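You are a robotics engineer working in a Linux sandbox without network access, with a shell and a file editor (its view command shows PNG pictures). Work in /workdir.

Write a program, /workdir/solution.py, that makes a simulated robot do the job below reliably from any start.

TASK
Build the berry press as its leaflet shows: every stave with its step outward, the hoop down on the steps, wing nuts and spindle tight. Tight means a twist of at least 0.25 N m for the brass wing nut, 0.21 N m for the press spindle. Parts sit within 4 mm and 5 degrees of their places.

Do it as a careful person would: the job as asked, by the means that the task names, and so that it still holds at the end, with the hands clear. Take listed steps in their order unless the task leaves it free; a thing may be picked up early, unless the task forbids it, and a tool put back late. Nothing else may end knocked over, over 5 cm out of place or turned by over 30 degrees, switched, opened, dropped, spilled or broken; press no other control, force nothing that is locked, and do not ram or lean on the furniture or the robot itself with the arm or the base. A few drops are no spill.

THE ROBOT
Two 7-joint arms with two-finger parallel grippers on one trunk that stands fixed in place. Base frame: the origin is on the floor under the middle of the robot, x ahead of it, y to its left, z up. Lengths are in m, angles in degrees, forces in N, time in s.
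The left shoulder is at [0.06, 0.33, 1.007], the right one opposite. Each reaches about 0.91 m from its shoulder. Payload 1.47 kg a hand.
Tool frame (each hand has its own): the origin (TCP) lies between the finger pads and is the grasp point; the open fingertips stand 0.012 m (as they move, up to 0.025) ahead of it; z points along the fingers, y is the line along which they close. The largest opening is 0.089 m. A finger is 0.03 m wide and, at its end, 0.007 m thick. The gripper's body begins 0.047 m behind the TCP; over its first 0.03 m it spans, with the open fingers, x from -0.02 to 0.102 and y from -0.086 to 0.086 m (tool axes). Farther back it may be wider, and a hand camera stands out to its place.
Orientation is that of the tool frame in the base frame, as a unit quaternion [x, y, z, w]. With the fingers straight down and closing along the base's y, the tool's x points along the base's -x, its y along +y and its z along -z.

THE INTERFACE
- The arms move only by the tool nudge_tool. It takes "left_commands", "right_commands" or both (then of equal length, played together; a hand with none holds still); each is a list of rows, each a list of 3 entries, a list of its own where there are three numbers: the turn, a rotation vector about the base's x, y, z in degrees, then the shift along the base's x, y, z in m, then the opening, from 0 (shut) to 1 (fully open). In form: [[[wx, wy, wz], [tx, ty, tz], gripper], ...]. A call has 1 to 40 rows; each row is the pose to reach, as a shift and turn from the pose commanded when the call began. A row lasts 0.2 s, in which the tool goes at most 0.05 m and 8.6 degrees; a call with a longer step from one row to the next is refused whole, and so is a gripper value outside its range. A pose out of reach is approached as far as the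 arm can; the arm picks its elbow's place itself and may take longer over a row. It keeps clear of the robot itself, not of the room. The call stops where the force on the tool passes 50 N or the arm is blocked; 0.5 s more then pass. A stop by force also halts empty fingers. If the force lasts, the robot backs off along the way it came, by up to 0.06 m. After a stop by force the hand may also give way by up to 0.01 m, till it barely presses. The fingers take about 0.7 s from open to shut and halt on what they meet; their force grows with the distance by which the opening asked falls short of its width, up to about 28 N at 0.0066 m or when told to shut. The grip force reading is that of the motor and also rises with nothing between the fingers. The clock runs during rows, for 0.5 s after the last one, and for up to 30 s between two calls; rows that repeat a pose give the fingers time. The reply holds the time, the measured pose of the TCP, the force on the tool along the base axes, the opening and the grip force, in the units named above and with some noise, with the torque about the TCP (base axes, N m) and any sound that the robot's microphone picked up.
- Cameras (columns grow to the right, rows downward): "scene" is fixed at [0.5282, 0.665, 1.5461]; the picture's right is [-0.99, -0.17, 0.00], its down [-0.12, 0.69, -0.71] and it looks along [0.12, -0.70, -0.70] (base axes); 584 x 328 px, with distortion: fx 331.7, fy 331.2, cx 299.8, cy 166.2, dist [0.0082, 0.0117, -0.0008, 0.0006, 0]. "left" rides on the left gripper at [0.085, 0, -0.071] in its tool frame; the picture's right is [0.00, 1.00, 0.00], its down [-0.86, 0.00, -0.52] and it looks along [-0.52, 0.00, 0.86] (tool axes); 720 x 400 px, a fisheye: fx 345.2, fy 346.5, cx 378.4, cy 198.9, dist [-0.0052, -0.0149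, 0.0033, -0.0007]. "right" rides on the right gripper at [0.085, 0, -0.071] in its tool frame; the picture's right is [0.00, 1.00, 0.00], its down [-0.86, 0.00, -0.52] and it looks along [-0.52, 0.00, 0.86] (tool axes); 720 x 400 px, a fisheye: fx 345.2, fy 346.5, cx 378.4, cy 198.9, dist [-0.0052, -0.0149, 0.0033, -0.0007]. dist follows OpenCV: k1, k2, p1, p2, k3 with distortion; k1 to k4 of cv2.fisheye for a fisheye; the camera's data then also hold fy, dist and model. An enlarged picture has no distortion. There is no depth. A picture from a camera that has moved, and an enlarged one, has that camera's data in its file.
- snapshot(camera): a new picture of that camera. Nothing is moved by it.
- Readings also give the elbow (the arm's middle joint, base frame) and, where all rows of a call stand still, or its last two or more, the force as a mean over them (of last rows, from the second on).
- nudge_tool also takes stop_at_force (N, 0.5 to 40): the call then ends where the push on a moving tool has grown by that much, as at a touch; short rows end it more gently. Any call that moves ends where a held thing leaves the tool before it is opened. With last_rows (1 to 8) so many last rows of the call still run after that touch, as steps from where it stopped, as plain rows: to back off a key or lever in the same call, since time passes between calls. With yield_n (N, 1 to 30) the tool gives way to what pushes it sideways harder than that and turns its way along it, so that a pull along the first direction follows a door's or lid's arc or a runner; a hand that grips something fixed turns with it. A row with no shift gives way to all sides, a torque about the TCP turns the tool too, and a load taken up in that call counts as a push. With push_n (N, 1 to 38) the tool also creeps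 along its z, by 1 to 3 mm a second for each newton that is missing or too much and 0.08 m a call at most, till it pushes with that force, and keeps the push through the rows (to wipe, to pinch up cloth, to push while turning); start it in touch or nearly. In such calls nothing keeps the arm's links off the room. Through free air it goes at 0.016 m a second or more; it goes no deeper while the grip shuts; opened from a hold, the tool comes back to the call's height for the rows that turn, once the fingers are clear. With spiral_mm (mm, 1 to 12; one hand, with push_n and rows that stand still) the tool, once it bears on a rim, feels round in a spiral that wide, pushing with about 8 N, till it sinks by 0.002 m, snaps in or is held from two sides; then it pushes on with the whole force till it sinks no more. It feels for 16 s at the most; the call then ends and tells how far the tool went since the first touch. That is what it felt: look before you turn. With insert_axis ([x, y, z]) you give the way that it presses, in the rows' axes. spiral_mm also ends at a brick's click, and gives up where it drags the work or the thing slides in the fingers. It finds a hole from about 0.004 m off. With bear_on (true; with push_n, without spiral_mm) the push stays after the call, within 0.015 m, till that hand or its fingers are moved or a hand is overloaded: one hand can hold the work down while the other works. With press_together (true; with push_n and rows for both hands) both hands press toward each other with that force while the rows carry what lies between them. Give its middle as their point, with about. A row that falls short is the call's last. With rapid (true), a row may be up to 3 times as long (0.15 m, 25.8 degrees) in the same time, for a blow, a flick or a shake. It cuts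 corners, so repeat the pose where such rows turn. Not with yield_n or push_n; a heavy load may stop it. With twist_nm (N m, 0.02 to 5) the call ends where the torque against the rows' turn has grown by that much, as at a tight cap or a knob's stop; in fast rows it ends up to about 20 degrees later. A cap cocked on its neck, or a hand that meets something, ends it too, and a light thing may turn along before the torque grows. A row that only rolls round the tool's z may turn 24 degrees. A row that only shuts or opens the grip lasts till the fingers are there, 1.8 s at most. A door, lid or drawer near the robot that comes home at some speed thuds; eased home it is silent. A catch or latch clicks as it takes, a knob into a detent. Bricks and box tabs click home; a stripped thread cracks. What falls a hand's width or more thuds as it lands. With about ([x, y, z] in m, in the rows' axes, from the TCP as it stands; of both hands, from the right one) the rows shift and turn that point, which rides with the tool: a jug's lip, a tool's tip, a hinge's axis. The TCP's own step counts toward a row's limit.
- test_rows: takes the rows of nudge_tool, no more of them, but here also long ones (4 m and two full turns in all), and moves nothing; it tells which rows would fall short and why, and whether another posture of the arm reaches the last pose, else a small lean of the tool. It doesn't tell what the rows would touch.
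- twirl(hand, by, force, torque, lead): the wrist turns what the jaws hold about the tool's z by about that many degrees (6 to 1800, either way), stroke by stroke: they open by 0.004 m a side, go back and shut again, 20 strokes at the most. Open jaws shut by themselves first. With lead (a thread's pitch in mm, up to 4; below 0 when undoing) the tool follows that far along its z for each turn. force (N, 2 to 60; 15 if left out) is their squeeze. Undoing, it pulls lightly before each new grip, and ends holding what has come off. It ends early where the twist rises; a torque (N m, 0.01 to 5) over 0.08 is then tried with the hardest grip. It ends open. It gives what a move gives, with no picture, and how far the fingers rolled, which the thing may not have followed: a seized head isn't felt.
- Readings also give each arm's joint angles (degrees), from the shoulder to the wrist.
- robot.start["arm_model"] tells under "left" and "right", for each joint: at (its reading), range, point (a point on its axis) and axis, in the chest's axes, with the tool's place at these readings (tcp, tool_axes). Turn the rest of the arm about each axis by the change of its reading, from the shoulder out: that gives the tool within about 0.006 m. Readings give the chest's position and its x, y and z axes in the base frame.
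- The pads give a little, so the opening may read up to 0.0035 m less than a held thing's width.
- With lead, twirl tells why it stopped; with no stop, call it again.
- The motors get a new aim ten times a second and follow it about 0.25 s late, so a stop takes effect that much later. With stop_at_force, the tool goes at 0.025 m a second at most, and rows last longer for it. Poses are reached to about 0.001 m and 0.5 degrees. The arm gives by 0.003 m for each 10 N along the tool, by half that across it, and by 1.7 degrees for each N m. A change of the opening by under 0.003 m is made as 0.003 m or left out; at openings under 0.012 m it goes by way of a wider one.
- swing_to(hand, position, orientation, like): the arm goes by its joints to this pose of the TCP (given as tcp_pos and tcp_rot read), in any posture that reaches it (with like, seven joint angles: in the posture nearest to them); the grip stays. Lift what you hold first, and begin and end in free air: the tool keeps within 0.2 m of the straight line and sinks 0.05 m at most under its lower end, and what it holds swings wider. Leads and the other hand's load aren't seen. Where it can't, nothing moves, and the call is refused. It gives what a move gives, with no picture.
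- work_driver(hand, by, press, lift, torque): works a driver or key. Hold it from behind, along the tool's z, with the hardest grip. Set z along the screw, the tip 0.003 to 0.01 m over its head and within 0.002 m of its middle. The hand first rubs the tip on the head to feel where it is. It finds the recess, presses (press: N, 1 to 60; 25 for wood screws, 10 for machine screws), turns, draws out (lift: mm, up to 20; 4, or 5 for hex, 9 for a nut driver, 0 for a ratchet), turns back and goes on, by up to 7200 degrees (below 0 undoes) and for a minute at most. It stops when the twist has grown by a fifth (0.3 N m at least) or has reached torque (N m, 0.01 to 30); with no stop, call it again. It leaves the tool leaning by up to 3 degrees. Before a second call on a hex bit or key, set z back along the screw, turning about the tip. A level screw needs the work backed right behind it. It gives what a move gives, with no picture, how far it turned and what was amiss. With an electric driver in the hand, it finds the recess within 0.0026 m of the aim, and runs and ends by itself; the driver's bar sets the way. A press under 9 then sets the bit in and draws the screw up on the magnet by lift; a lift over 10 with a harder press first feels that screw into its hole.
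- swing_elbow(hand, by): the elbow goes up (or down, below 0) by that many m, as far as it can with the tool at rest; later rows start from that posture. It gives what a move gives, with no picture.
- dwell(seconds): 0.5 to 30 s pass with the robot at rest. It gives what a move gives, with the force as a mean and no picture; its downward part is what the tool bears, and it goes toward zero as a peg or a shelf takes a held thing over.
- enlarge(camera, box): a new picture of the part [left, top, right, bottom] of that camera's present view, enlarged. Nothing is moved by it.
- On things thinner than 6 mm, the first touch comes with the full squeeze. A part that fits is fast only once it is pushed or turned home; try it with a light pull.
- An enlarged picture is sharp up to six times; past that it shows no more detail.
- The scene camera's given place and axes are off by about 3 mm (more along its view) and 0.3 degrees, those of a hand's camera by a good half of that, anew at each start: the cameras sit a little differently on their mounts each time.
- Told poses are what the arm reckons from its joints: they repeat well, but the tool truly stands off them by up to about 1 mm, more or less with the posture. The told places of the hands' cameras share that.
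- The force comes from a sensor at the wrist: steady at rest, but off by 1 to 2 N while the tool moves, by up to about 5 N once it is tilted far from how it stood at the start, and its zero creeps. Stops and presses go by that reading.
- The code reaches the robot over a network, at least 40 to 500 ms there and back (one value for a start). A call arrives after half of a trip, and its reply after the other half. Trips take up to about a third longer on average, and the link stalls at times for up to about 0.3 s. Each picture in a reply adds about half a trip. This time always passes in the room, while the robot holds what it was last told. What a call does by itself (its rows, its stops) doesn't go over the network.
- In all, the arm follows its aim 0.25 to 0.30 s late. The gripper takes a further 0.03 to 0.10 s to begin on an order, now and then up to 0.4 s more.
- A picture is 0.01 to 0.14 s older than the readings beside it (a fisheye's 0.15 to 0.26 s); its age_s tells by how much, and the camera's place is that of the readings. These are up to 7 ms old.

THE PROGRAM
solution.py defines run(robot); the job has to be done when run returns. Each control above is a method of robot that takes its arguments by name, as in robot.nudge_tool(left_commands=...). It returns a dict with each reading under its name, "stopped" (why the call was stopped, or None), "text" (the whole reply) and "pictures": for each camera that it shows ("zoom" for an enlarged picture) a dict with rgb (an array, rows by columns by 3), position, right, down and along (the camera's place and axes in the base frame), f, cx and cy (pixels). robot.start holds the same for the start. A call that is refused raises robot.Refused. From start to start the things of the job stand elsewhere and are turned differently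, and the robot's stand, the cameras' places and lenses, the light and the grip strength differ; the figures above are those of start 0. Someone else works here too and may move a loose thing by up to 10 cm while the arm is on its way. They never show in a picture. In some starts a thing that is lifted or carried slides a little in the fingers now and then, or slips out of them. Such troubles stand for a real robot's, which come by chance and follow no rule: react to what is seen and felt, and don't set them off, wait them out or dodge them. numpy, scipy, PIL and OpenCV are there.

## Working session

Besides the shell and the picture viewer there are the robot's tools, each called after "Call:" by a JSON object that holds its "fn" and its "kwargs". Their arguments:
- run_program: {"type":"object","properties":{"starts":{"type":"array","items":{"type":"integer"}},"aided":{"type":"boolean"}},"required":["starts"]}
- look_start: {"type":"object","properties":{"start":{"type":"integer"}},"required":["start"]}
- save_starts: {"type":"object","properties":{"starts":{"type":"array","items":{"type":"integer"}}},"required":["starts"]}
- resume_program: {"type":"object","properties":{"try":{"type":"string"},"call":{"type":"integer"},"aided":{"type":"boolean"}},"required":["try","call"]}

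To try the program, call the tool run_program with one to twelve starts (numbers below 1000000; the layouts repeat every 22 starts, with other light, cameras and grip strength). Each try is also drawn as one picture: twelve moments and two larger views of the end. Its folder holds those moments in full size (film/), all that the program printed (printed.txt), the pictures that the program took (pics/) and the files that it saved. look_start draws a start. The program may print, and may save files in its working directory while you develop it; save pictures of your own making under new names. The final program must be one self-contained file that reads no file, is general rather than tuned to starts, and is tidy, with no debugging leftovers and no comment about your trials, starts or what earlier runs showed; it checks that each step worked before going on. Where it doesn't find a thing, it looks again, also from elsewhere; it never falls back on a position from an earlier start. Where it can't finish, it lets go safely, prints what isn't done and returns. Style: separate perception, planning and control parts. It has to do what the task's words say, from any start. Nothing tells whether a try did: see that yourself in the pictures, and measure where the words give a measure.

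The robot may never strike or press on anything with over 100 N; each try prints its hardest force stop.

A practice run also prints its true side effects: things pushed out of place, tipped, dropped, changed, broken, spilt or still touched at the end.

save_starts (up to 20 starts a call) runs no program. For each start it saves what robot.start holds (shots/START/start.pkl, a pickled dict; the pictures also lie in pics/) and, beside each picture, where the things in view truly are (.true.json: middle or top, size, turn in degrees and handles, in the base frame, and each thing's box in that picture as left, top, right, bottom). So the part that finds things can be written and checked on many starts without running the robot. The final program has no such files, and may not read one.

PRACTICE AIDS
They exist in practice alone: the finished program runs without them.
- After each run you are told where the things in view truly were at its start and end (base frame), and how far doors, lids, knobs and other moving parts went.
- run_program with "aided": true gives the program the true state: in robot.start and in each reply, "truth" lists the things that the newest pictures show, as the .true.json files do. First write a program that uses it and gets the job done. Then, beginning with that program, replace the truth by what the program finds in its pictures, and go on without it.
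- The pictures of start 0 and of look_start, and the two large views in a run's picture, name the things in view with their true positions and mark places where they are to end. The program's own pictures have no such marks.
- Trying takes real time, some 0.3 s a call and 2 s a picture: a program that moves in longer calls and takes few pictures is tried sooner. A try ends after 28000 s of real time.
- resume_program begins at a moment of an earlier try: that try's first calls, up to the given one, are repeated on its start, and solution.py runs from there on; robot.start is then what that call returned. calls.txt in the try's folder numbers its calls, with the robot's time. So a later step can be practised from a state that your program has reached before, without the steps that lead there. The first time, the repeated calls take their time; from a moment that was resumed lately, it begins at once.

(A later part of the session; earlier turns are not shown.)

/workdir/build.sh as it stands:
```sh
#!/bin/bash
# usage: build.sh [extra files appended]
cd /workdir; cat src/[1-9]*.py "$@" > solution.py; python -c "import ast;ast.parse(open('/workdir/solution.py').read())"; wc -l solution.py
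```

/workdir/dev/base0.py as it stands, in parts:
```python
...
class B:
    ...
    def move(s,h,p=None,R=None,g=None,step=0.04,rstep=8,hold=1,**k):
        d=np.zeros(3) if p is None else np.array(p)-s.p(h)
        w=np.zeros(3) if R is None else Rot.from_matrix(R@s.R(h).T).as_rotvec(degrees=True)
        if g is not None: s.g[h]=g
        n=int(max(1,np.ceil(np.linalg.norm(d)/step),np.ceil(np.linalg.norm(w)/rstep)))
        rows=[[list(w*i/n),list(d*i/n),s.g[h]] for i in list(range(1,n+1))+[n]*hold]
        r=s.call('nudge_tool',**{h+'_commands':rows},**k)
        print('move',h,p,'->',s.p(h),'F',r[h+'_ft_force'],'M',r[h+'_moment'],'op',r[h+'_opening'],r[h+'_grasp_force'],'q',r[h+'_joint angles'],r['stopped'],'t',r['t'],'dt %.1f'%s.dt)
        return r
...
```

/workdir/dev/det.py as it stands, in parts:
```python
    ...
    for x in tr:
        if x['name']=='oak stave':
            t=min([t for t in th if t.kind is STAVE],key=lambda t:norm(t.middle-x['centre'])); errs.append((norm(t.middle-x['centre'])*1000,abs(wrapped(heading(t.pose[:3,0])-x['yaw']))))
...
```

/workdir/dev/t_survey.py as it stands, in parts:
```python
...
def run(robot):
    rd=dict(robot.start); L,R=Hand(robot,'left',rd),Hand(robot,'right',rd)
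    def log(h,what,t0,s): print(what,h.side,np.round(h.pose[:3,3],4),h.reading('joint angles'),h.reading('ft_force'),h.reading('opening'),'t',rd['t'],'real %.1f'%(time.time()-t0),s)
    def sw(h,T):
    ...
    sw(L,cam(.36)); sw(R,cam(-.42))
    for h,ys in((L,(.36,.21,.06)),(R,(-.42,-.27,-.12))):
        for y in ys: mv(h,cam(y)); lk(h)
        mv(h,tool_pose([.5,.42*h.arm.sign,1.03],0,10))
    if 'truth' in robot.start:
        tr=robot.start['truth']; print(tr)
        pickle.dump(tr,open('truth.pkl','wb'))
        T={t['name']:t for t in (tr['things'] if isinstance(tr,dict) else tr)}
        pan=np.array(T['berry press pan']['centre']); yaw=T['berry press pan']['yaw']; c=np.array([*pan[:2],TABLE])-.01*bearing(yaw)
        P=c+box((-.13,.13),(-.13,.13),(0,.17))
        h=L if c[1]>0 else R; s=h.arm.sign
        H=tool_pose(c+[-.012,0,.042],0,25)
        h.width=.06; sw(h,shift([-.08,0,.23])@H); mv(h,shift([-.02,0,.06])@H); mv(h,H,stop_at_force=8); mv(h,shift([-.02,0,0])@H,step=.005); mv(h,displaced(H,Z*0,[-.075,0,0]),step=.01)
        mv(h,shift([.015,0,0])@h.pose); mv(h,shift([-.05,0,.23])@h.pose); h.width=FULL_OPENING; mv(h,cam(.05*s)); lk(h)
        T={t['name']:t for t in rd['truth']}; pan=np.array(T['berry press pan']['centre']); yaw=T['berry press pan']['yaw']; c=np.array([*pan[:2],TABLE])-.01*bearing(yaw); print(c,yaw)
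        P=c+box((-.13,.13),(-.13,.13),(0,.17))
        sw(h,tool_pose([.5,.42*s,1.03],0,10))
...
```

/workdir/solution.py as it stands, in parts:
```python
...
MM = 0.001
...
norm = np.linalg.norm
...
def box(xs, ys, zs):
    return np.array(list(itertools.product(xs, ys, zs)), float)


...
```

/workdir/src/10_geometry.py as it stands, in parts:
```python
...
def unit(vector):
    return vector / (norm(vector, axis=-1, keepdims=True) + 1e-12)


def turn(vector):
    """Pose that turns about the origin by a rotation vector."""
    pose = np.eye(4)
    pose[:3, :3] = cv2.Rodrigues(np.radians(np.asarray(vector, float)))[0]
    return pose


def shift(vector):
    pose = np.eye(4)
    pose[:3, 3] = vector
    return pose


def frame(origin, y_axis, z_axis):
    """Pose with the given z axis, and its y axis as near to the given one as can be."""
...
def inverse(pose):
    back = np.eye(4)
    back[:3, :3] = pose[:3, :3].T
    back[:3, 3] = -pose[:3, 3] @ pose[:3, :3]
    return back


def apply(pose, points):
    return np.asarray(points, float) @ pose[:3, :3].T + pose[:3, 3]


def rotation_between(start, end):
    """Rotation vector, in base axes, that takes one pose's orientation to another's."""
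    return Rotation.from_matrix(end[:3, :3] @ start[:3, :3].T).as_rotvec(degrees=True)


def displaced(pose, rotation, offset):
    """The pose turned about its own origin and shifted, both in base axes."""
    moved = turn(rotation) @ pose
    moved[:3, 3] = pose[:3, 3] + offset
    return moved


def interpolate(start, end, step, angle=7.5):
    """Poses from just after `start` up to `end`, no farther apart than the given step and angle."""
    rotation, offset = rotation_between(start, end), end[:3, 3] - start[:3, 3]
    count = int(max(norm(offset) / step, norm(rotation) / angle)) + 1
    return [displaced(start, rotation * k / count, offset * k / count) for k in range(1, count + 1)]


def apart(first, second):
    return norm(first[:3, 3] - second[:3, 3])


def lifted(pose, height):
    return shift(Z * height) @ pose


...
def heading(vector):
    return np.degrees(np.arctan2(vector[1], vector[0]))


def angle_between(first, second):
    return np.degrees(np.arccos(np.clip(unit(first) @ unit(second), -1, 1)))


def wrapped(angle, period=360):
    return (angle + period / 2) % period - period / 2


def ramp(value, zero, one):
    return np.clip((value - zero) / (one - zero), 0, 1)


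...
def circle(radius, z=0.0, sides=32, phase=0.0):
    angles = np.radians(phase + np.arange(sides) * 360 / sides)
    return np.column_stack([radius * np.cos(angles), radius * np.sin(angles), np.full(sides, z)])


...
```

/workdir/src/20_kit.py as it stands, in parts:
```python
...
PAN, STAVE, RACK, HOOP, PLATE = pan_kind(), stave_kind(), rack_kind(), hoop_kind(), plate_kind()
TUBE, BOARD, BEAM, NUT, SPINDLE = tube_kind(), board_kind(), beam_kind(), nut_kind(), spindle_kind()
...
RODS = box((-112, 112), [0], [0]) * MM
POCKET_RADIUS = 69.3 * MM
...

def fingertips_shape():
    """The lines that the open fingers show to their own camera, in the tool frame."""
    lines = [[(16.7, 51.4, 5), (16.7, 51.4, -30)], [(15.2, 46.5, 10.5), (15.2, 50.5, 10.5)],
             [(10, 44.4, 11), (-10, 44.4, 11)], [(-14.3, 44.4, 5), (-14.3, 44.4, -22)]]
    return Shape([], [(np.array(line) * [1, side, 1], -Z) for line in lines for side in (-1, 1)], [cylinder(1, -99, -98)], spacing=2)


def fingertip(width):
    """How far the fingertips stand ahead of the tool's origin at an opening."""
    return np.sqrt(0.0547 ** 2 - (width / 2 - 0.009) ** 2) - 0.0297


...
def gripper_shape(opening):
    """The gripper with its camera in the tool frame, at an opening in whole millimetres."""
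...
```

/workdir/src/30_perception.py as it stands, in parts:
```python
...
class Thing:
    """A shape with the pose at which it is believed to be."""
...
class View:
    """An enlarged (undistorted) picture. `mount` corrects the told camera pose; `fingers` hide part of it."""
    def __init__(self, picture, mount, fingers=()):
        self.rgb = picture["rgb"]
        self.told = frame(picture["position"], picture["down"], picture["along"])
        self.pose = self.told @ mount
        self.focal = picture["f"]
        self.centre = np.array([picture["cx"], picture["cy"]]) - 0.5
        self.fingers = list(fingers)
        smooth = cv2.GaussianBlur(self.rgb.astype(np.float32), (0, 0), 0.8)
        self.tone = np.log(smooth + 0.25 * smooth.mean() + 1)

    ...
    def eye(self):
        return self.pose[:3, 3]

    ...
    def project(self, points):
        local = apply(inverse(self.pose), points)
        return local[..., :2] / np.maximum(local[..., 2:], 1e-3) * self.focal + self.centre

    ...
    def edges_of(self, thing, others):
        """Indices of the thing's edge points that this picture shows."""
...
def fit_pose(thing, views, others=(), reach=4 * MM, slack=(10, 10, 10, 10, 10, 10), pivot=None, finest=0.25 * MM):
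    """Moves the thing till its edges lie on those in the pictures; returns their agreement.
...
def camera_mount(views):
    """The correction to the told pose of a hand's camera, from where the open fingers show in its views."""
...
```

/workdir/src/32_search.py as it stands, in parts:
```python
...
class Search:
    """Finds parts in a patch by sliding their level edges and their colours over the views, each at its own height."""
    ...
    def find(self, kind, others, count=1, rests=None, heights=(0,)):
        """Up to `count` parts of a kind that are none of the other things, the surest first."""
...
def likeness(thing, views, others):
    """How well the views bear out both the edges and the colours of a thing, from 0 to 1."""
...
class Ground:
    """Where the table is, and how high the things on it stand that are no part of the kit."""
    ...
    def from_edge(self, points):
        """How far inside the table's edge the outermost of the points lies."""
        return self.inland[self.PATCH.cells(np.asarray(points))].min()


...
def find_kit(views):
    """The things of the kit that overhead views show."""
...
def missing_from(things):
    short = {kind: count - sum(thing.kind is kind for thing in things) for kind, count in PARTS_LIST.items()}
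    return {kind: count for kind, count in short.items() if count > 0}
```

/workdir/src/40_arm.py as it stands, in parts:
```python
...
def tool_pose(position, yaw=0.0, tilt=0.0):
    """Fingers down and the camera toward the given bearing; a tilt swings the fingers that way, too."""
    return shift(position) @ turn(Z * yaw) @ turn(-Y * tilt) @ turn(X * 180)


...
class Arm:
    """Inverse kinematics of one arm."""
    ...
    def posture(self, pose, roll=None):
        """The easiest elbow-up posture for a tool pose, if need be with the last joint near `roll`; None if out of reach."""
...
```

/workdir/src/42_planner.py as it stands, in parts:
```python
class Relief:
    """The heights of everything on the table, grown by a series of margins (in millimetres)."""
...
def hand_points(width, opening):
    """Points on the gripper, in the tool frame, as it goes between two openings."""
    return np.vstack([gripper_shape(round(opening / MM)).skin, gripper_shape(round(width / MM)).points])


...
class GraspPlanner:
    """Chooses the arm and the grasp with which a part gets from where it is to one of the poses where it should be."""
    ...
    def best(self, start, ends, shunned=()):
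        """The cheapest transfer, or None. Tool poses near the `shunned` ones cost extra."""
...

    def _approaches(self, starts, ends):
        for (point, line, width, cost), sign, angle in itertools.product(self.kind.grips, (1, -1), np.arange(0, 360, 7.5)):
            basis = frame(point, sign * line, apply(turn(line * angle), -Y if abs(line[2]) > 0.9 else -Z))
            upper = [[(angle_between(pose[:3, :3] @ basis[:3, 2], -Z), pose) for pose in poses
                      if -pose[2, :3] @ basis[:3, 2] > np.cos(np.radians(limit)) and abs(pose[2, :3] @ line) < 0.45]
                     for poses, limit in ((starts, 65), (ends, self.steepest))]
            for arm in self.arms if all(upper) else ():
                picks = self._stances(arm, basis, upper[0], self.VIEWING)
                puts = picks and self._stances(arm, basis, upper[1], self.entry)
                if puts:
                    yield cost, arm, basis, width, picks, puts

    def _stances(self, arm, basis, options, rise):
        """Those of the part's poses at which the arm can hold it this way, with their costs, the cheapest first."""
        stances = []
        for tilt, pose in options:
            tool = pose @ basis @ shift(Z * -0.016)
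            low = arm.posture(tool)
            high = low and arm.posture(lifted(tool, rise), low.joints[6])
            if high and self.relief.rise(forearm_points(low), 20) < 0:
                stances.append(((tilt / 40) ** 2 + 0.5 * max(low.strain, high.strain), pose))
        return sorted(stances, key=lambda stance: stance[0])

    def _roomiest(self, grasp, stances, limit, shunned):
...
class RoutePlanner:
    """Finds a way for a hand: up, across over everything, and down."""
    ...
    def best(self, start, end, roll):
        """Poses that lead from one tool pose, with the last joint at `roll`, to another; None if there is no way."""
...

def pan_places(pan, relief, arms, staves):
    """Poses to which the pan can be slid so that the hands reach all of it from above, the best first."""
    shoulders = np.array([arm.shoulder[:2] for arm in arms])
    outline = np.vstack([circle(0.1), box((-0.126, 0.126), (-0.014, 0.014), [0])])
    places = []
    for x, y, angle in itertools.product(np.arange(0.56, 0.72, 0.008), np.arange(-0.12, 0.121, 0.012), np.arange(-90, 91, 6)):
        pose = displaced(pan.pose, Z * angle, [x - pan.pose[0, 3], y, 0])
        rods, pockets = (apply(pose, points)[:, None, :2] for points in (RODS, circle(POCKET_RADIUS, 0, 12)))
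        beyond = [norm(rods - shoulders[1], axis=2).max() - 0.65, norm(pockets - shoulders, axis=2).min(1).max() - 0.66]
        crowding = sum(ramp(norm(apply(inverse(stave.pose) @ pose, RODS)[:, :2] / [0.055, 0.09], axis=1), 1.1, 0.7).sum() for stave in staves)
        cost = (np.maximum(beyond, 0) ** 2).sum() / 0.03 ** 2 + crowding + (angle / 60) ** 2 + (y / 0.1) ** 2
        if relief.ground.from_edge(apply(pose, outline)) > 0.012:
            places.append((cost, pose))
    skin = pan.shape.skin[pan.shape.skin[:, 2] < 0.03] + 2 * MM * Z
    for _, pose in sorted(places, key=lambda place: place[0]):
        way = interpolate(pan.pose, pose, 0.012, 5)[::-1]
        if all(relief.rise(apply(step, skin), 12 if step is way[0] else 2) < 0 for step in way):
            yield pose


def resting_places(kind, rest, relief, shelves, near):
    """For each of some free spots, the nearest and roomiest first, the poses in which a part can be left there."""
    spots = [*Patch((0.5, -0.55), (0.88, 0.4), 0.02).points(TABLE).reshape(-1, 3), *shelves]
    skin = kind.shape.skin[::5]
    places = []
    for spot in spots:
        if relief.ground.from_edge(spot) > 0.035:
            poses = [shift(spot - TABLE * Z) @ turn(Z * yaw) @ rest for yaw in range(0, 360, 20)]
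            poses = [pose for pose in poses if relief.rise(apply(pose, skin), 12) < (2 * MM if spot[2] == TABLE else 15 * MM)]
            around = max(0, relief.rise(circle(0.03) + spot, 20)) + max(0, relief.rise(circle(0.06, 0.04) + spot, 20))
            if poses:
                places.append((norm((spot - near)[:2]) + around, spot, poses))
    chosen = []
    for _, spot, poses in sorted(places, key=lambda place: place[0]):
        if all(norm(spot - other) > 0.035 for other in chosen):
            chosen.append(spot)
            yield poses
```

```bash
cd /workdir; python - <<'E'
s=open('src/42_planner.py').read()
old=s[s.index("def pan_places"):s.index("def resting_places")]
new='''def pan_places(pan, relief, arms, staves):
    """Poses to which the pan can be slid so that the hands reach all of it from above, the best first."""
    shoulders = np.array([arm.shoulder[:2] for arm in arms])
    outline = np.vstack([circle(0.1), box((-0.126, 0.126), (-0.014, 0.014), [0])])
    into_staves = np.array([inverse(stave.pose)[:2] for stave in staves]).reshape(-1, 2, 4) / [[0.055], [0.09]]
    places = []
    for x, y, angle in itertools.product(np.arange(0.56, 0.72, 0.008), np.arange(-0.12, 0.121, 0.012), np.arange(-90, 91, 6)):
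        pose = displaced(pan.pose, Z * angle, [x - pan.pose[0, 3], y, 0])
        if relief.ground.from_edge(apply(pose, outline)) > 0.012:
            rods, pockets = (apply(pose, points)[:, None, :2] for points in (RODS, circle(POCKET_RADIUS, 0, 12)))
            beyond = [norm(rods - shoulders[1], axis=2).max() - 0.65, norm(pockets - shoulders, axis=2).min(1).max() - 0.66]
            crowding = ramp(norm(into_staves @ pose @ np.vstack([RODS.T, [1, 1]]), axis=1), 1.1, 0.7).sum()
            places.append(((np.maximum(beyond, 0) ** 2).sum() / 0.03 ** 2 + crowding + (angle / 60) ** 2 + (y / 0.1) ** 2, pose))
    skin = pan.shape.skin
    skin = skin[(skin[:, 2] < 0.008) & (norm(skin, axis=1) > 0.085)] + 4 * MM * Z
    for _, pose in sorted(places, key=lambda place: place[0]):
        if relief.rise(apply(pose, skin), 8) < 0 and all(relief.rise(apply(step, skin), 2) < 0 for step in interpolate(pan.pose, pose, 0.012, 5)):
            yield pose


'''
s=s.replace(old,new)
s=s.replace('''    def _approaches(self, starts, ends):''','''    def best_end(self, arm, grasp, ends):
        """The best of the poses in which to leave a part that is already held, or None."""
        tilts = [(angle_between(pose[:3, :3] @ grasp.tool[:3, 2], -Z), pose) for pose in ends]
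        return self._roomiest(grasp, self._stances(arm, grasp.tool, tilts, self.entry), np.inf, ())[1]

    def _approaches(self, starts, ends):''')
s=s.replace('''            for arm in self.arms if all(upper) else ():
                picks = self._stances(arm, basis, upper[0], self.VIEWING)
                puts = picks and self._stances(arm, basis, upper[1], self.entry)
''','''            usual = basis @ shift(Z * (self.DEPTHS[0][0] * MM - fingertip(width)))
            for arm in self.arms if all(upper) else ():
                picks = self._stances(arm, usual, upper[0], self.VIEWING)
                puts = picks and self._stances(arm, usual, upper[1], self.entry)
''')
s=s.replace('''    def _stances(self, arm, basis, options, rise):''','''    def _stances(self, arm, hold, options, rise):''')
s=s.replace("tool = pose @ basis @ shift(Z * -0.016)","tool = pose @ hold")
open('src/42_planner.py','w').write(s)
s=open('src/20_kit.py').read()
s=s.replace('''

def fingertips_shape''','''
Seat = collections.namedtuple("Seat", "name kind pose entry")


def leaflet_seats():
    """Where each part goes in the pan's frame, in the leaflet's order, and how far above that it first meets the press."""
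    pockets = [turn(Z * (15 + 30 * k)) @ shift([0, POCKET_RADIUS, 0.012]) for k in range(12)]
    return [*(Seat(f"stave {k + 1}", STAVE, pose, 0.026) for k, pose in enumerate(pockets)),
            Seat("hoop", HOOP, shift(Z * 0.095), 0.022),
            Seat("plate", PLATE, shift(Z * 0.012), 0.105),
            *(Seat(f"tube {k + 1}", TUBE, shift(rod + Z * 0.028), 0.143) for k, rod in enumerate(RODS)),
            Seat("beam", BEAM, shift(Z * 0.129), 0.042),
            *(Seat(f"wing nut {k + 1}", NUT, shift(rod + Z * 0.151), 0.02) for k, rod in enumerate(RODS)),
            Seat("spindle", SPINDLE, shift(Z * 0.157), 0.083)]


def fingertips_shape''')
open('src/20_kit.py','w').write(s)
E
cat > src/50_control.py <<'E'
# ======================================================================================================================
# Control
# ======================================================================================================================

FULL_OPENING = 88.8 * MM
CAMERA = frame([0.085, 0, -0.071], [-0.856, 0, -0.517], [-0.517, 0, 0.856])


class Hand:
    """One arm with its gripper and camera. `load` is the thing it holds, `hold` that thing's pose in the tool frame."""

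    def __init__(self, robot, side, readings):
        self.robot, self.side, self.readings = robot, side, readings
        self.arm = Arm(side, readings["chest position"])
        self.lens = robot.start["pictures"][side]
        self.mount = np.eye(4)
        self.width = FULL_OPENING
        self.load = self.hold = None

    def reading(self, name):
        return np.array(self.readings[f"{self.side}_{name}"])

    @property
    def pose(self):
        return shift(self.reading("tcp_pos")) @ turn(Rotation.from_quat(self.reading("tcp_rot")).as_rotvec(degrees=True))

    @property
    def gripper(self):
        return Thing(None, self.pose, gripper_shape(int(np.clip(round(self.reading("opening") / MM), 1, 89))))

    @property
    def points(self):
        """Points on the gripper and its load, in the tool frame."""
        own = hand_points(round(float(self.reading("opening")), 3), round(max(self.width, float(self.reading("opening"))), 3))
        return np.vstack([own, apply(self.hold, self.load.shape.skin[::3])]) if self.load else own

    def call(self, control, **arguments):
        reply = getattr(self.robot, control)(**arguments)
        self.readings.update(reply)
        if self.load:
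            self.load.pose = self.pose @ self.hold
        return reply

    def play(self, poses, **options):
        """Goes through the poses, a row for each; returns why the call was stopped, if it was."""
        start, grip = self.pose, float(np.clip(self.width / FULL_OPENING, 0, 1))
        rows = [[rotation_between(start, pose).tolist(), (pose - start)[:3, 3].tolist(), grip] for pose in poses]
        return self.call("nudge_tool", **{f"{self.side}_commands": rows}, **options)["stopped"]

    def move(self, *targets, step=0.045, angle=7.5, **options):
        """Goes straight from target to target and comes to rest; returns why it stopped short, if it did."""
        poses = [pose for pair in zip([self.pose, *targets], targets) for pose in interpolate(*pair, step, angle)]
        count = next((k for k, pose in enumerate(poses[:38]) if norm(rotation_between(self.pose, pose)) > 170), 38)
        if count >= len(poses):
            return self.play(poses + poses[-1:], **options)
        stopped = self.play(poses[:count], **options)
        if stopped or apart(self.pose, poses[count - 1]) > 0.03:
            return stopped or "it fell short"
        return self.move(*poses[count:], step=step, angle=angle, **options)

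    def grip(self, width):
        """Sets the opening; returns what it then reads."""
        self.width = width
        self.play([self.pose] * 2)
        return float(self.reading("opening"))

    def relax(self):
        """Gives way till the hand barely pushes."""
        self.play([self.pose] * 6, yield_n=2)

    def swing(self, pose):
        return self.call("swing_to", hand=self.side, position=pose[:3, 3].tolist(),
                         orientation=Rotation.from_matrix(pose[:3, :3]).as_quat().tolist(),
                         like=self.arm.posture(pose).joints.tolist())["stopped"]

    def look(self, points=None):
        """An enlarged picture of the given points, or of as much as the camera shows."""
        height, width = self.lens["rgb"].shape[:2]
        middle, half = np.array([self.lens["cx"], self.lens["cy"]]), height // 2
        if points is not None:
            local = apply(inverse(self.pose @ CAMERA), points)
            pixels = middle + unit(local[:, :2]) * self.lens["f"] * np.arccos(unit(local)[:, 2:])
            middle, half = (pixels.min(0) + pixels.max(0)) / 2, int(np.clip(np.ptp(pixels, axis=0).max() / 2 + 30, 100, half))
        column, row = np.clip(middle, half, [width - half, height - half]).astype(int).tolist()
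        reply = self.call("enlarge", camera=self.side, box=[column - half, row - half, column + half, row + half])
        return View(reply["pictures"]["zoom"], self.mount, [self.gripper])


E
cat > src/60_job.py <<'E'
# ======================================================================================================================
# The job
# ======================================================================================================================

class Setback(Exception):
    """A step did not work out."""


class Bench:
    """The two hands, and what is known of the things on the table."""

    SURVEY = {"left": [(0.69, 0.36), (0.54, 0.27), (0.69, 0.15), (0.54, 0.05)],
              "right": [(0.54, -0.44), (0.69, -0.36), (0.54, -0.22), (0.69, -0.12)]}

    def __init__(self, robot):
        readings = dict(robot.start)
        self.hands = [Hand(robot, side, readings) for side in ("left", "right")]
        self.arms = [hand.arm for hand in self.hands]
        self.things, self.built, self.ground = [], [], None

    def all(self, kind):
        return [thing for thing in self.things if thing.kind is kind]

    @property
    def pan(self):
        return self.all(PAN)[0]

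    def relief(self, *without, beside=None):
        busy = [hand.gripper for hand in self.hands if hand.load and hand.load not in without and hand is not beside]
        return Relief(self.ground, [thing for thing in self.things if thing not in without] + busy)

    @staticmethod
    def rest_pose(hand):
        return tool_pose([0.48, 0.42 * hand.arm.sign, 1.05], 0, 10)

    @staticmethod
    def overhead(x, y):
        """Tool pose that has the camera high over a spot."""
        pose = tool_pose(Z * 0, 0, 31 + 60 * max(0, 0.69 - x))
        return shift([x, y, 1.16] - apply(pose, CAMERA[:3, 3])) @ pose

    def survey(self):
        views = []
        for hand in self.hands:
            hand.swing(self.overhead(*self.SURVEY[hand.side][0]))
        for hand in self.hands:
            own = []
            for spot in self.SURVEY[hand.side]:
                hand.move(self.overhead(*spot))
                own.append(hand.look())
            hand.move(self.rest_pose(hand))
            hand.mount = camera_mount(own)
            for view in own:
                view.pose = view.told @ hand.mount
            views += own
        self.things = find_kit(views)
        self.ground = Ground(views, self.things)

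    def travel(self, hand, end):
        if apart(hand.pose, end) < 2 * MM and norm(rotation_between(hand.pose, end)) < 1:
            return
        route = RoutePlanner(self.relief(hand.load), hand.arm, hand.points).best(hand.pose, end, hand.reading("joint angles")[6])
        if route is None:
            raise Setback("no way")
        stopped = hand.move(*route)
        if stopped or apart(hand.pose, end) > 5 * MM:
            raise Setback(f"travel: {stopped}")

    def use(self, arm):
        for hand in self.hands:
            if hand.arm is not arm and not hand.load:
                self.travel(hand, self.rest_pose(hand))
        return self.hands[self.arms.index(arm)]

    def refit(self, part, view):
        lean = 0.2 if abs(part.pose[2, 2]) > 0.995 else 4
        fit_pose(part, [view], self.things, 4 * MM, (4, 4, 0.5, lean, lean, 4))
        return likeness(part, [view], self.things)

    def pick(self, part, transfer):
        hand, grasp, before = self.use(transfer.arm), transfer.grasp, part.pose
        tool = transfer.start @ grasp.tool
        hand.width = max(0.06, grasp.opening)
        rise = self.relief().rise(apply(tool, hand_points(grasp.opening, hand.width)), 8)
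        self.travel(hand, lifted(tool, max(rise, GraspPlanner.VIEWING)))
        view = hand.look(apply(part.pose, part.shape.corners))
        if self.refit(part, view) < LEAST_LIKENESS:
            others = [thing for thing in self.things if thing is not part]
            views = []
            for dy in (-0.05, 0.05):
                self.travel(hand, self.overhead(np.clip(part.middle[0] - 0.05, 0.5, 0.7), part.middle[1] + dy))
                views.append(hand.look())
            part.pose = Search(views, part.middle - 0.15, part.middle + 0.15).find(part.kind, others)[0].pose
            raise Setback("moved")
        tool = part.pose @ inverse(before) @ tool
        hand.width = grasp.opening
        hand.move(lifted(tool, hand.pose[2, 3] - tool[2, 3]))
        if hand.move(tool, stop_at_force=7):
            raise Setback("the fingers met something")
        opening = hand.grip(0)
        if not -4.5 * MM < opening - grasp.width < 2 * MM:
            raise Setback("missed")
        hand.load, hand.hold = part, inverse(hand.pose) @ tool @ inverse(grasp.tool)
        hand.hold[1, 3] = inverse(grasp.tool)[1, 3]
        return hand

    def lift(self, hand):
        hand.move(lifted(hand.pose, 0.03), step=0.01)

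    def release(self, hand, opening):
        hand.load = None
        hand.grip(opening)
        hand.move(lifted(hand.pose, 0.06), step=0.02)

    def plan(self, part, ends, entry, arms=None, steepest=100, without=()):
        return GraspPlanner(self.relief(part, *without), arms or self.arms, part.kind, entry, steepest).best(part.pose, ends)

    def take(self, part, *args, **options):
        for _ in range(3):
            transfer = self.plan(part, *args, **options)
            try:
                return self.pick(part, transfer), transfer
            except Setback as setback:
                print("setback", setback)
                if str(setback) != "moved":
                    raise

    def set_down(self, hand, end, opening):
        tool = end @ inverse(hand.hold)
        self.travel(hand, lifted(tool, 0.02))
        hand.move(lifted(tool, -0.01), step=0.003, stop_at_force=4)
        self.release(hand, opening)

    def register(self, view):
        before = self.pan.pose
        score = fit_pose(self.pan, [view], self.things, 4 * MM, (4, 4, 0.5, 0.05, 0.05, 2))
        for thing in self.built:
            thing.pose = self.pan.pose @ inverse(before) @ thing.pose
        return score

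    def measure(self, hand, view):
        score = fit_pose(hand.load, [view], self.things, 3 * MM, (1, 0.3, 1, 0.3, 2, 0.3), hand.pose @ shift(Z * 0.015))
        hand.hold = inverse(hand.pose) @ hand.load.pose
        return score

    def draw_pan_near(self):
        pan, beam = self.pan, self.all(BEAM)[0]
        left, right = self.hands
        for _ in range(3):
            try:
                carry = self.plan(beam, [beam.pose], 0.06, [left.arm])
                self.pick(beam, carry)
                break
            except Setback as setback:
                print("setback", setback)
        self.lift(left)
        self.travel(left, tool_pose([0.68, 0.31, 0.92], 0 if abs(heading(left.pose[:3, 0])) < 150 else 180))
        place = next(pan_places(pan, self.relief(pan, beam), self.arms, self.all(STAVE)))
        _, transfer = self.take(pan, [place], 0.06, [right.arm], without=[beam])
        for _ in range(2):
            right.move(place @ inverse(right.hold), step=0.008, angle=2)
        right.relax()
        self.release(right, transfer.grasp.opening)
        self.travel(right, self.overhead(0.55, place[1, 3] - 0.05))
        right.grip(FULL_OPENING)
        view = right.look()
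        pan.pose = Search([view], pan.middle - 0.06, pan.middle + 0.06).find(PAN, [thing for thing in self.things if thing is not pan])[0].pose
        self.travel(right, self.rest_pose(right))
        relief = self.relief(beam)
        planner = GraspPlanner(relief, [left.arm], BEAM, 0.03)
        ends = (planner.best_end(left.arm, carry.grasp, poses) for poses in resting_places(BEAM, BEAM.rests[0], relief, [], left.arm.shoulder + 0.4 * X))
        self.set_down(left, next(end for end in ends if end is not None), carry.grasp.opening)

    def fit(self, seat, part):
        ends = [self.pan.pose @ seat.pose @ twin for twin in seat.kind.twins]
        hand, transfer = self.take(part, ends, seat.entry + 0.015)
        relative = inverse(self.pan.pose) @ transfer.end
        self.lift(hand)
        self.travel(hand, lifted(transfer.end, seat.entry + 0.015) @ inverse(hand.hold))
        view = hand.look()
        self.register(view)
        self.measure(hand, view)
        tool = self.pan.pose @ relative @ inverse(hand.hold)
        hand.move(lifted(tool, seat.entry + 0.005))
        hand.move(lifted(tool, -0.005), step=0.003, stop_at_force=5)
        if hand.pose[2, 3] - tool[2, 3] > 0.006:
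            hand.play([hand.pose] * 3, push_n=8, spiral_mm=4, insert_axis=[0, 0, -1])
        self.release(hand, transfer.grasp.opening)
        part.pose = self.pan.pose @ relative
        self.built.append(part)


E
cat > dev/trace.py <<'E'
import pickle,time,traceback,os
def _f(a,n=1): return ' '.join('%.*f'%(n,x) for x in np.ravel(a))
def _p(p): return '(%s y%.1f t%.1f)'%(_f(p[:3,3]*1000),heading(p[:3,0]),min(angle_between(p[:3,2],Z),angle_between(p[:3,2],-Z)))
_N=[0,0]; _T0=time.time(); _LOG=open('log.txt','w'); BENCH=[None]
def log(*a): print(*a,file=_LOG,flush=True)
_call=Hand.call
def call(self,control,**a):
    r=_call(self,control,**a); _N[0]+=1
    o={k:v for k,v in a.items() if 'commands' not in k and k not in('hand','camera','position','orientation','like')}
    n=len(a.get(self.side+'_commands',[]))
    if control=='enlarge': log('#%d look'%_N[0],self.side[0],a['box'])
    else: log('#%d t%.0f'%(_N[0],r['t']),control[:5],self.side[0],n,o or '',_p(self.pose),'F',_f(self.reading('ft_force')),'M',_f(self.reading('moment'),2),'w%.1f'%(self.reading('opening')*1000),'j7 %.0f'%self.reading('joint angles')[6],(r['stopped'] or '')[:140])
    if 'spiral_mm' in a or control=='twirl': log('   TEXT',' | '.join(l for l in r['text'].split('\n') if not l.startswith(('left_','right_','chest','t:')))[:400])
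    return r
Hand.call=call
def overlay(view,things,others):
    im=view.rgb[:,:,::-1].copy()
    for t in things:
        for u in view.project(apply(t.pose,t.shape.points[view.edges_of(t,others)])): cv2.circle(im,tuple(np.round(u*16).astype(int)),14,(0,255,0),-1,cv2.LINE_AA,4)
    return im
NAMES={'pan':'berry press pan','stave':'oak stave'}
def truth_of(b,t):
    tr=[x for x in b.hands[0].readings.get('truth') or [] if t.kind.name in x['name']]
    if not tr: return ''
    x=min(tr,key=lambda x:norm(t.middle-x['centre']))
    return 'TRUTH d '+_f((t.middle-x['centre'])*1000)+' dyaw %.1f tilt %s'%(wrapped(heading(t.pose[:3,0])-x.get('yaw',0),t.kind.period or 1e-3),x.get('tilt'))
def traced(name,which):
    f=getattr(Bench,name)
    def g(self,*a,**k):
        t=which(self,*a); before=t.pose; r=f(self,*a,**k); v=[x for x in a if isinstance(x,View)][0]
        log('   ',name,t.kind.name,_p(t.pose),'moved',_f((t.middle-apply(before,t.shape.middle))*1000),'rot',_f(rotation_between(before,t.pose)),'score %.2f'%r,truth_of(self,t))
        cv2.imwrite('o%03d_%s.jpg'%(_N[0],name),overlay(v,[t],self.things)); return r
    setattr(Bench,name,g)
traced('refit',lambda s,p,*a:p); traced('register',lambda s,*a:s.pan); traced('measure',lambda s,h,*a:h.load)
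KINDS={k.name:k for k in (PAN,STAVE,RACK,HOOP,PLATE,TUBE,BOARD,BEAM,NUT,SPINDLE)}
def save(b,tag=''):
    pickle.dump(([(t.kind.name,t.pose,t in b.built) for t in b.things],b.ground.inland.astype(np.float16),b.ground.heights.astype(np.float32),[(h.mount,h.width,b.things.index(h.load) if h.load else None,h.hold) for h in b.hands]),open('s%03d.pkl'%_N[0],'wb'))
    log('== SAVE',_N[0],tag,'real %.0f cpu %.0f'%(time.time()-_T0,time.process_time()))
def restore(b,blob,n):
    import base64,zlib
    th,inl,h,hs=pickle.loads(zlib.decompress(base64.b85decode(blob))); b.ground=Ground.__new__(Ground); b.ground.inland,b.ground.heights=inl.astype(float),h
    b.things=[Thing(KINDS[k],p) for k,p,_ in th]; b.built=[t for t,x in zip(b.things,th) if x[2]]
    for hand,(m,w,l,ho) in zip(b.hands,hs): hand.mount,hand.width,hand.load,hand.hold=m,w,None if l is None else b.things[l],ho
    _N[0]=n
E
cat > dev/state.py <<'E'
import sys,base64,zlib,glob
f=glob.glob('/workdir/runs/%s*/**/s%03d.pkl'%(sys.argv[1],int(sys.argv[2])),recursive=True)[0]
open('/workdir/tmp/state.py','w').write('STATE=(%r,%d)\n'%(base64.b85encode(zlib.compress(open(f,'rb').read())),int(sys.argv[2])))
E
cat > dev/t1.py <<'E'
def run(robot):
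    b=Bench(robot)
    try:
        b.survey(); log(missing_from(b.things),[(t.kind.name,round(t.likeness,2)) for t in b.things]); save(b,'survey')
        b.draw_pan_near(); save(b,'pan')
        seats=leaflet_seats(); st=sorted(b.all(STAVE),key=lambda s:-s.pose[1,3])
        for s in seats[:3]:
            v=st.pop(0); b.fit(s,v); b.refit(v,b.hands[0].look()); save(b,s.name)
    except Exception: log(traceback.format_exc())
    print(' '*3000)
E
./build.sh dev/trace.py dev/t1.py
```

```text
1443 solution.py
```

Call:
{"fn": "run_program", "kwargs": {"starts": [23,24], "aided": true}}

```text
start 23: the program ran to its end; ended at 128 s after 40 calls; force stops 0; side effects: press beam is still touched; picture: runs/012_start23/film.png
truly, at the start (base frame, m): berry press pan middle [0.768, -0.016, 0.825], turned -91.0 degrees; oak stave middle [0.575, 0.337, 0.8], turned 0.0 degrees; oak stave middle [0.575, 0.289, 0.8], turned 0.0 degrees; oak stave middle [0.575, 0.241, 0.8], turned 0.0 degrees; oak stave middle [0.631, 0.337, 0.8], turned 0.0 degrees; oak stave middle [0.631, 0.289, 0.8], turned 0.0 degrees; oak stave middle [0.631, 0.241, 0.8], turned 0.0 degrees; oak stave middle [0.543, -0.179, 0.8], turned -179.0 degrees; oak stave middle [0.544, -0.227, 0.8], turned -179.0 degrees; oak stave middle [0.544, -0.275, 0.8], turned -179.0 degrees; oak stave middle [0.599, -0.178, 0.8], turned -179.0 degrees; oak stave middle [0.6, -0.226, 0.8], turned -179.0 degrees; oak stave middle [0.6, -0.274, 0.8], turned -179.0 degrees; steel hoop middle [0.777, 0.239, 0.748], turned -109.0 degrees; round pressing plate middle [0.725, -0.229, 0.766], turned 177.0 degrees; oak cross beam middle [0.591, 0.036, 0.754], turned -81.0 degrees
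truly, at the end (base frame, m): berry press pan middle [0.618, -0.036, 0.825], turned -90.0 degrees; oak stave middle [0.575, 0.337, 0.8], turned 0.0 degrees; oak stave middle [0.575, 0.289, 0.8], turned 0.0 degrees; oak stave middle [0.575, 0.241, 0.8], turned 0.0 degrees; oak stave middle [0.631, 0.337, 0.8], turned 0.0 degrees; oak stave middle [0.631, 0.289, 0.8], turned 0.0 degrees; oak stave middle [0.631, 0.241, 0.8], turned 0.0 degrees; oak stave middle [0.531, -0.183, 0.8], turned -175.0 degrees; oak stave middle [0.536, -0.231, 0.8], turned -175.0 degrees; oak stave middle [0.54, -0.278, 0.8], turned -174.0 degrees; oak stave middle [0.587, -0.178, 0.8], turned -175.0 degrees; oak stave middle [0.592, -0.225, 0.8], turned -175.0 degrees; oak stave middle [0.596, -0.273, 0.8], turned -174.0 degrees; steel hoop middle [0.777, 0.239, 0.748], turned -109.0 degrees; round pressing plate middle [0.725, -0.229, 0.766], turned 177.0 degrees; oak cross beam middle [0.681, 0.31, 0.906], turned 0.0 degrees

start 24: the program ran to its end; ended at 144 s after 46 calls; force stops 0; side effects: press beam is still touched; picture: runs/012_start24/film.png
truly, at the start (base frame, m): berry press pan middle [0.736, 0.065, 0.825], turned -89.0 degrees; oak stave middle [0.591, 0.374, 0.8], turned -11.0 degrees; oak stave middle [0.581, 0.327, 0.8], turned -11.0 degrees; oak stave middle [0.572, 0.28, 0.8], turned -11.0 degrees; oak stave middle [0.646, 0.363, 0.8], turned -11.0 degrees; oak stave middle [0.636, 0.316, 0.8], turned -11.0 degrees; oak stave middle [0.627, 0.269, 0.8], turned -11.0 degrees; oak stave middle [0.562, -0.137, 0.8], turned -180.0 degrees; oak stave middle [0.562, -0.185, 0.8], turned -180.0 degrees; oak stave middle [0.562, -0.233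, 0.8], turned -180.0 degrees; oak stave middle [0.618, -0.137, 0.8], turned -180.0 degrees; oak stave middle [0.618, -0.185, 0.8], turned -180.0 degrees; oak stave middle [0.618, -0.233, 0.8], turned -180.0 degrees; steel hoop middle [0.784, 0.323, 0.748], turned 77.0 degrees; round pressing plate middle [0.768, -0.144, 0.766], turned -93.0 degrees; oak cross beam middle [0.557, 0.086, 0.754], turned -76.0 degrees
truly, at the end (base frame, m): berry press pan middle [0.714, 0.06, 0.825], turned -81.0 degrees; oak stave middle [0.591, 0.374, 0.8], turned -11.0 degrees; oak stave middle [0.581, 0.327, 0.8], turned -11.0 degrees; oak stave middle [0.572, 0.28, 0.8], turned -11.0 degrees; oak stave middle [0.646, 0.363, 0.8], turned -11.0 degrees; oak stave middle [0.636, 0.316, 0.8], turned -11.0 degrees; oak stave middle [0.627, 0.269, 0.8], turned -11.0 degrees; oak stave middle [0.562, -0.137, 0.8], turned -180.0 degrees; oak stave middle [0.562, -0.185, 0.8], turned -180.0 degrees; oak stave middle [0.562, -0.233, 0.8], turned -180.0 degrees; oak stave middle [0.618, -0.137, 0.8], turned -180.0 degrees; oak stave middle [0.618, -0.185, 0.8], turned -180.0 degrees; oak stave middle [0.618, -0.233, 0.8], turned -180.0 degrees; steel hoop middle [0.784, 0.323, 0.748], turned 77.0 degrees; round pressing plate middle [0.768, -0.144, 0.766], turned -93.0 degrees; oak cross beam middle [0.675, 0.31, 0.904], turned 0.0 degrees
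```

```bash
cd /workdir; ls runs/012_start23; for s in 23 24; do tail -n +19 $(find runs/012_start$s -name log.txt) | cut -c1-330; done
```

```text
calls.txt
film
film.png
log.txt
o022_refit.jpg
o029_refit.jpg
pics
printed.txt
s020.pkl
solution.py
#19 look r [178, 0, 578, 400]
#20 t34 nudge r 9  (479.8 -420.5 1050.6 y0.1 t10.4) F 0.3 0.4 0.4 M -0.07 0.05 -0.02 w88.9 j7 -13 
{} [('pan', 0.84), ('hoop', 0.85), ('plate', 0.65), ('beam', 0.87), ('rack', 0.72), ('stave', 0.91), ('stave', 0.79), ('stave', 0.84), ('stave', 0.88), ('stave', 0.81), ('stave', 0.75), ('rack', 0.82), ('stave', 0.86), ('stave', 0.89), ('stave', 0.76), ('stave', 0.86), ('stave', 0.8), ('stave', 0.79), ('board', np.float64(0.75))
== SAVE 20 survey real 58 cpu 35
#21 t69 nudge l 19  (590.5 36.2 827.8 y-81.2 t0.1) F 0.0 0.2 0.4 M -0.02 0.00 0.00 w60.1 j7 -39 
#22 look l [177, 0, 577, 400]
    refit beam (590.7 36.7 739.7 y98.6 t0.0) moved -0.1 0.6 0.1 rot 0.0 0.0 -0.1 score 0.98 TRUTH d -0.3 0.7 -0.3 dyaw -0.4 tilt 0
#23 t71 nudge l 2  (590.9 36.4 828.4 y-81.2 t0.1) F -0.3 0.1 0.0 M -0.02 -0.05 -0.01 w46.1 j7 -39 
#24 t74 nudge l 3 {'stop_at_force': 7} (590.6 36.9 768.2 y-81.2 t0.1) F -0.1 0.3 -0.1 M -0.03 -0.02 0.01 w46.1 j7 -37 
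#25 t76 nudge l 2  (590.6 36.9 767.6 y-81.6 t0.2) F 0.1 -0.2 -0.1 M -0.01 0.00 0.01 w32.0 j7 -38 
#26 t78 nudge l 5  (590.5 37.1 798.2 y-81.6 t0.2) F -0.6 0.0 -1.6 M 0.00 -0.10 -0.01 w32.0 j7 -38 
#27 t82 nudge l 17  (679.9 310.4 919.2 y-0.0 t0.4) F 0.0 -0.3 -1.3 M 0.06 0.00 -0.02 w32.0 j7 6 
#28 t100 nudge r 27  (718.6 -70.9 841.0 y133.7 t7.7) F 0.2 -0.1 0.5 M 0.01 0.03 0.00 w60.1 j7 -103 
#29 look r [320, 0, 720, 400]
    refit pan (777.8 -15.9 740.0 y-91.2 t0.1) moved 0.9 0.5 -0.5 rot 0.1 -0.0 -0.0 score 0.77 TRUTH d 0.3 0.1 0.4 dyaw -0.2 tilt 0
#30 t102 nudge r 2  (719.1 -68.9 840.6 y133.7 t7.7) F 0.5 0.2 0.4 M -0.02 0.08 -0.01 w56.2 j7 -103 
#31 t105 nudge r 3 {'stop_at_force': 7} (719.3 -69.4 780.0 y133.8 t7.3) F 0.3 0.0 0.4 M 0.01 0.05 0.00 w56.2 j7 -102 
#32 t107 nudge r 2  (719.4 -69.6 781.6 y133.8 t7.1) F -1.0 -0.6 2.1 M 0.24 -0.20 0.10 w40.3 j7 -102 
#33 t112 nudge r 20  (586.1 -96.1 782.1 y155.2 t7.8) F 18.4 -1.7 0.6 M -0.58 0.07 -1.17 w49.3 j7 -112 
#34 t113 nudge r 3  (578.0 -93.9 782.7 y157.1 t7.4) F 15.8 -8.0 0.2 M -0.10 0.10 -1.25 w50.0 j7 -114 
#35 t116 nudge r 6 {'yield_n': 2} (579.1 -95.2 782.7 y154.0 t6.8) F 1.2 -3.5 0.9 M -0.14 0.09 -0.68 w47.2 j7 -111 
#36 t117 nudge r 2  (577.6 -91.4 783.6 y155.3 t6.8) F 0.4 -0.2 0.3 M 0.03 0.07 -0.01 w55.4 j7 -112 
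#37 t119 nudge r 4  (577.8 -91.9 843.8 y155.3 t6.8) F 0.2 0.1 0.4 M -0.02 0.04 -0.01 w55.4 j7 -115 
#38 t126 nudge r 30  (529.1 -66.3 1051.4 y0.1 t39.7) F 1.3 1.5 1.6 M -0.18 0.28 -0.16 w55.4 j7 56 
#39 t128 nudge r 2  (529.3 -66.3 1051.4 y0.1 t39.6) F 1.5 1.4 1.8 M -0.17 0.33 -0.14 w88.9 j7 56 
#40 look r [178, 0, 578, 400]
Traceback (most recent call last):
  File "solution.py", line 1438, in run
    b.draw_pan_near(); save(b,'pan')
    ~~~~~~~~~~~~~~~^^
  File "solution.py", line 1364, in draw_pan_near
    pan.pose = Search([view], pan.middle - 0.06, pan.middle + 0.06).find(PAN, [thing for thing in self.things if thing is not pan])[0].pose
               ~~~~~~~~~~~~~~~~~~~~~~~~~~~~~~~~~~~~~~~~~~~~~~~~~~~~~~~~~~~~~~~~~~~~~~~~~~~~~~~~~~~~~~~~~~~~~~~~~~~~~~~~~~~~~~~~~~~~^^^
IndexError: list index out of range

#19 look r [178, 0, 578, 400]
#20 t27 nudge r 9  (479.3 -420.5 1050.8 y0.0 t9.8) F -0.2 -0.3 -0.4 M 0.04 -0.03 0.00 w88.9 j7 -13 
{} [('pan', 0.73), ('hoop', 0.67), ('plate', np.float64(0.45)), ('beam', np.float64(0.56)), ('rack', 0.8), ('stave', 0.83), ('stave', 0.79), ('stave', 0.81), ('stave', 0.8), ('stave', 0.79), ('stave', 0.84), ('rack', 0.55), ('stave', 0.88), ('stave', 0.8), ('stave', 0.75), ('stave', 0.86), ('stave', 0.74), ('stave', 0.74), ('boa
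== SAVE 20 survey real 55 cpu 34
#21 t62 nudge l 19  (557.4 84.6 827.1 y-76.4 t0.2) F 0.1 -0.1 -0.3 M 0.02 0.03 0.01 w59.8 j7 -43 
#22 look l [178, 0, 578, 400]
    refit beam (556.5 84.5 738.8 y103.2 t0.0) moved -0.9 -0.2 0.0 rot -0.0 -0.0 -0.4 score 0.00 TRUTH d -5.5 56.5 -1.2 dyaw -0.8 tilt 0
#23 t67 nudge l 20  (491.0 34.6 1050.8 y-0.2 t42.2) F 0.6 -0.1 -0.3 M 0.02 0.02 0.00 w59.8 j7 66 
#24 look l [178, 0, 578, 400]
#25 t69 nudge l 6  (491.1 135.4 1050.8 y0.2 t42.2) F 0.5 -0.3 -0.2 M 0.03 0.02 0.02 w59.8 j7 50 
#26 look l [178, 0, 578, 400]
#27 t76 nudge l 20  (562.8 21.8 830.5 y-75.8 t4.7) F 0.1 -0.1 -0.3 M 0.02 0.01 0.00 w59.8 j7 -35 
#28 look l [189, 0, 589, 400]
    refit beam (564.1 22.9 764.4 y-75.7 t4.9) moved 0.2 0.4 -0.3 rot 0.0 -0.0 0.1 score 0.37 TRUTH d 3.2 -4.8 -3.6 dyaw 0.3 tilt 0
#29 t77 nudge l 2  (564.0 22.7 831.1 y-75.9 t4.7) F 0.2 0.0 -0.3 M 0.00 0.03 0.00 w45.8 j7 -35 
#30 t80 nudge l 3 {'stop_at_force': 7} (563.5 23.0 770.5 y-75.6 t5.0) F 0.4 -0.1 -0.1 M 0.02 0.06 0.01 w45.8 j7 -33 
#31 t82 nudge l 2  (563.0 22.5 771.0 y-75.6 t5.0) F -0.3 -0.8 0.6 M 0.11 0.12 0.03 w31.8 j7 -33 
#32 t83 nudge l 5  (563.5 23.1 800.7 y-75.6 t5.0) F 0.1 -0.1 -1.8 M 0.01 0.02 0.00 w31.8 j7 -34 
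#33 t88 nudge l 17  (679.8 310.0 920.3 y0.1 t0.4) F 0.2 0.0 -1.7 M 0.00 0.04 -0.01 w31.8 j7 1 
#34 t123 nudge r 22  (685.4 115.4 849.9 y46.1 t37.6) F -0.6 -0.5 0.2 M 0.00 -0.11 -0.05 w59.8 j7 -13 
#35 look r [320, 0, 720, 400]
    refit pan (745.9 65.1 739.5 y-89.2 t0.2) moved -0.7 -0.1 -2.2 rot 0.1 -0.1 -0.2 score 0.84 TRUTH d 0.2 -0.1 0.0 dyaw -0.2 tilt 0
#36 t124 nudge r 2  (685.3 116.1 850.3 y46.0 t37.6) F -0.6 -0.5 0.1 M 0.01 -0.11 -0.05 w56.0 j7 -13 
#37 t128 nudge r 3 {'stop_at_force': 7} (685.0 115.6 787.9 y45.7 t37.9) F -0.6 -0.3 0.3 M -0.03 -0.10 -0.06 w56.0 j7 -14 
#38 t129 nudge r 2  (685.5 115.2 788.1 y45.8 t37.9) F 2.0 -1.3 0.3 M 0.01 -0.11 0.15 w41.3 j7 -14 
#39 t132 nudge r 24  (655.8 87.0 804.5 y56.2 t40.0) F -3.6 -2.1 1.8 M -0.12 -0.13 0.02 w22.7 j7 -25 stopped in row 8 (right hand): the held thing left the tool; the commanded pose is now the measured one
#40 t133 nudge r 19  (638.0 78.0 806.3 y58.9 t40.5) F -0.6 -0.7 0.9 M -0.02 -0.08 -0.06 w0.0 j7 -28 stopped in row 4 (right hand): the held thing left the tool; the commanded pose is now the measured one
#41 t135 nudge r 6 {'yield_n': 2} (638.7 77.8 806.1 y58.9 t40.5) F -0.3 -0.5 0.3 M 0.00 -0.08 -0.05 w0.0 j7 -28 
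#42 t137 nudge r 2  (638.6 77.9 806.4 y58.9 t40.5) F -0.5 -0.4 0.3 M -0.03 -0.09 -0.07 w56.0 j7 -28 
#43 t138 nudge r 5  (638.6 77.8 866.2 y58.9 t40.5) F -0.5 -0.6 0.2 M 0.01 -0.09 -0.06 w56.0 j7 -27 
#44 t143 nudge r 17  (529.7 -33.2 1051.4 y0.2 t39.5) F -0.8 -0.3 -0.3 M -0.02 -0.17 -0.02 w56.0 j7 62 
#45 t144 nudge r 2  (529.8 -33.2 1051.5 y0.2 t39.5) F -0.9 -0.4 -0.3 M -0.01 -0.18 -0.01 w88.9 j7 62 
#46 look r [178, 0, 578, 400]
Traceback (most recent call last):
  File "solution.py", line 1438, in run
    b.draw_pan_near(); save(b,'pan')
    ~~~~~~~~~~~~~~~^^
  File "solution.py", line 1364, in draw_pan_near
    pan.pose = Search([view], pan.middle - 0.06, pan.middle + 0.06).find(PAN, [thing for thing in self.things if thing is not pan])[0].pose
               ~~~~~~~~~~~~~~~~~~~~~~~~~~~~~~~~~~~~~~~~~~~~~~~~~~~~~~~~~~~~~~~~~~~~~~~~~~~~~~~~~~~~~~~~~~~~~~~~~~~~~~~~~~~~~~~~~~~~^^^
IndexError: list index out of range
```

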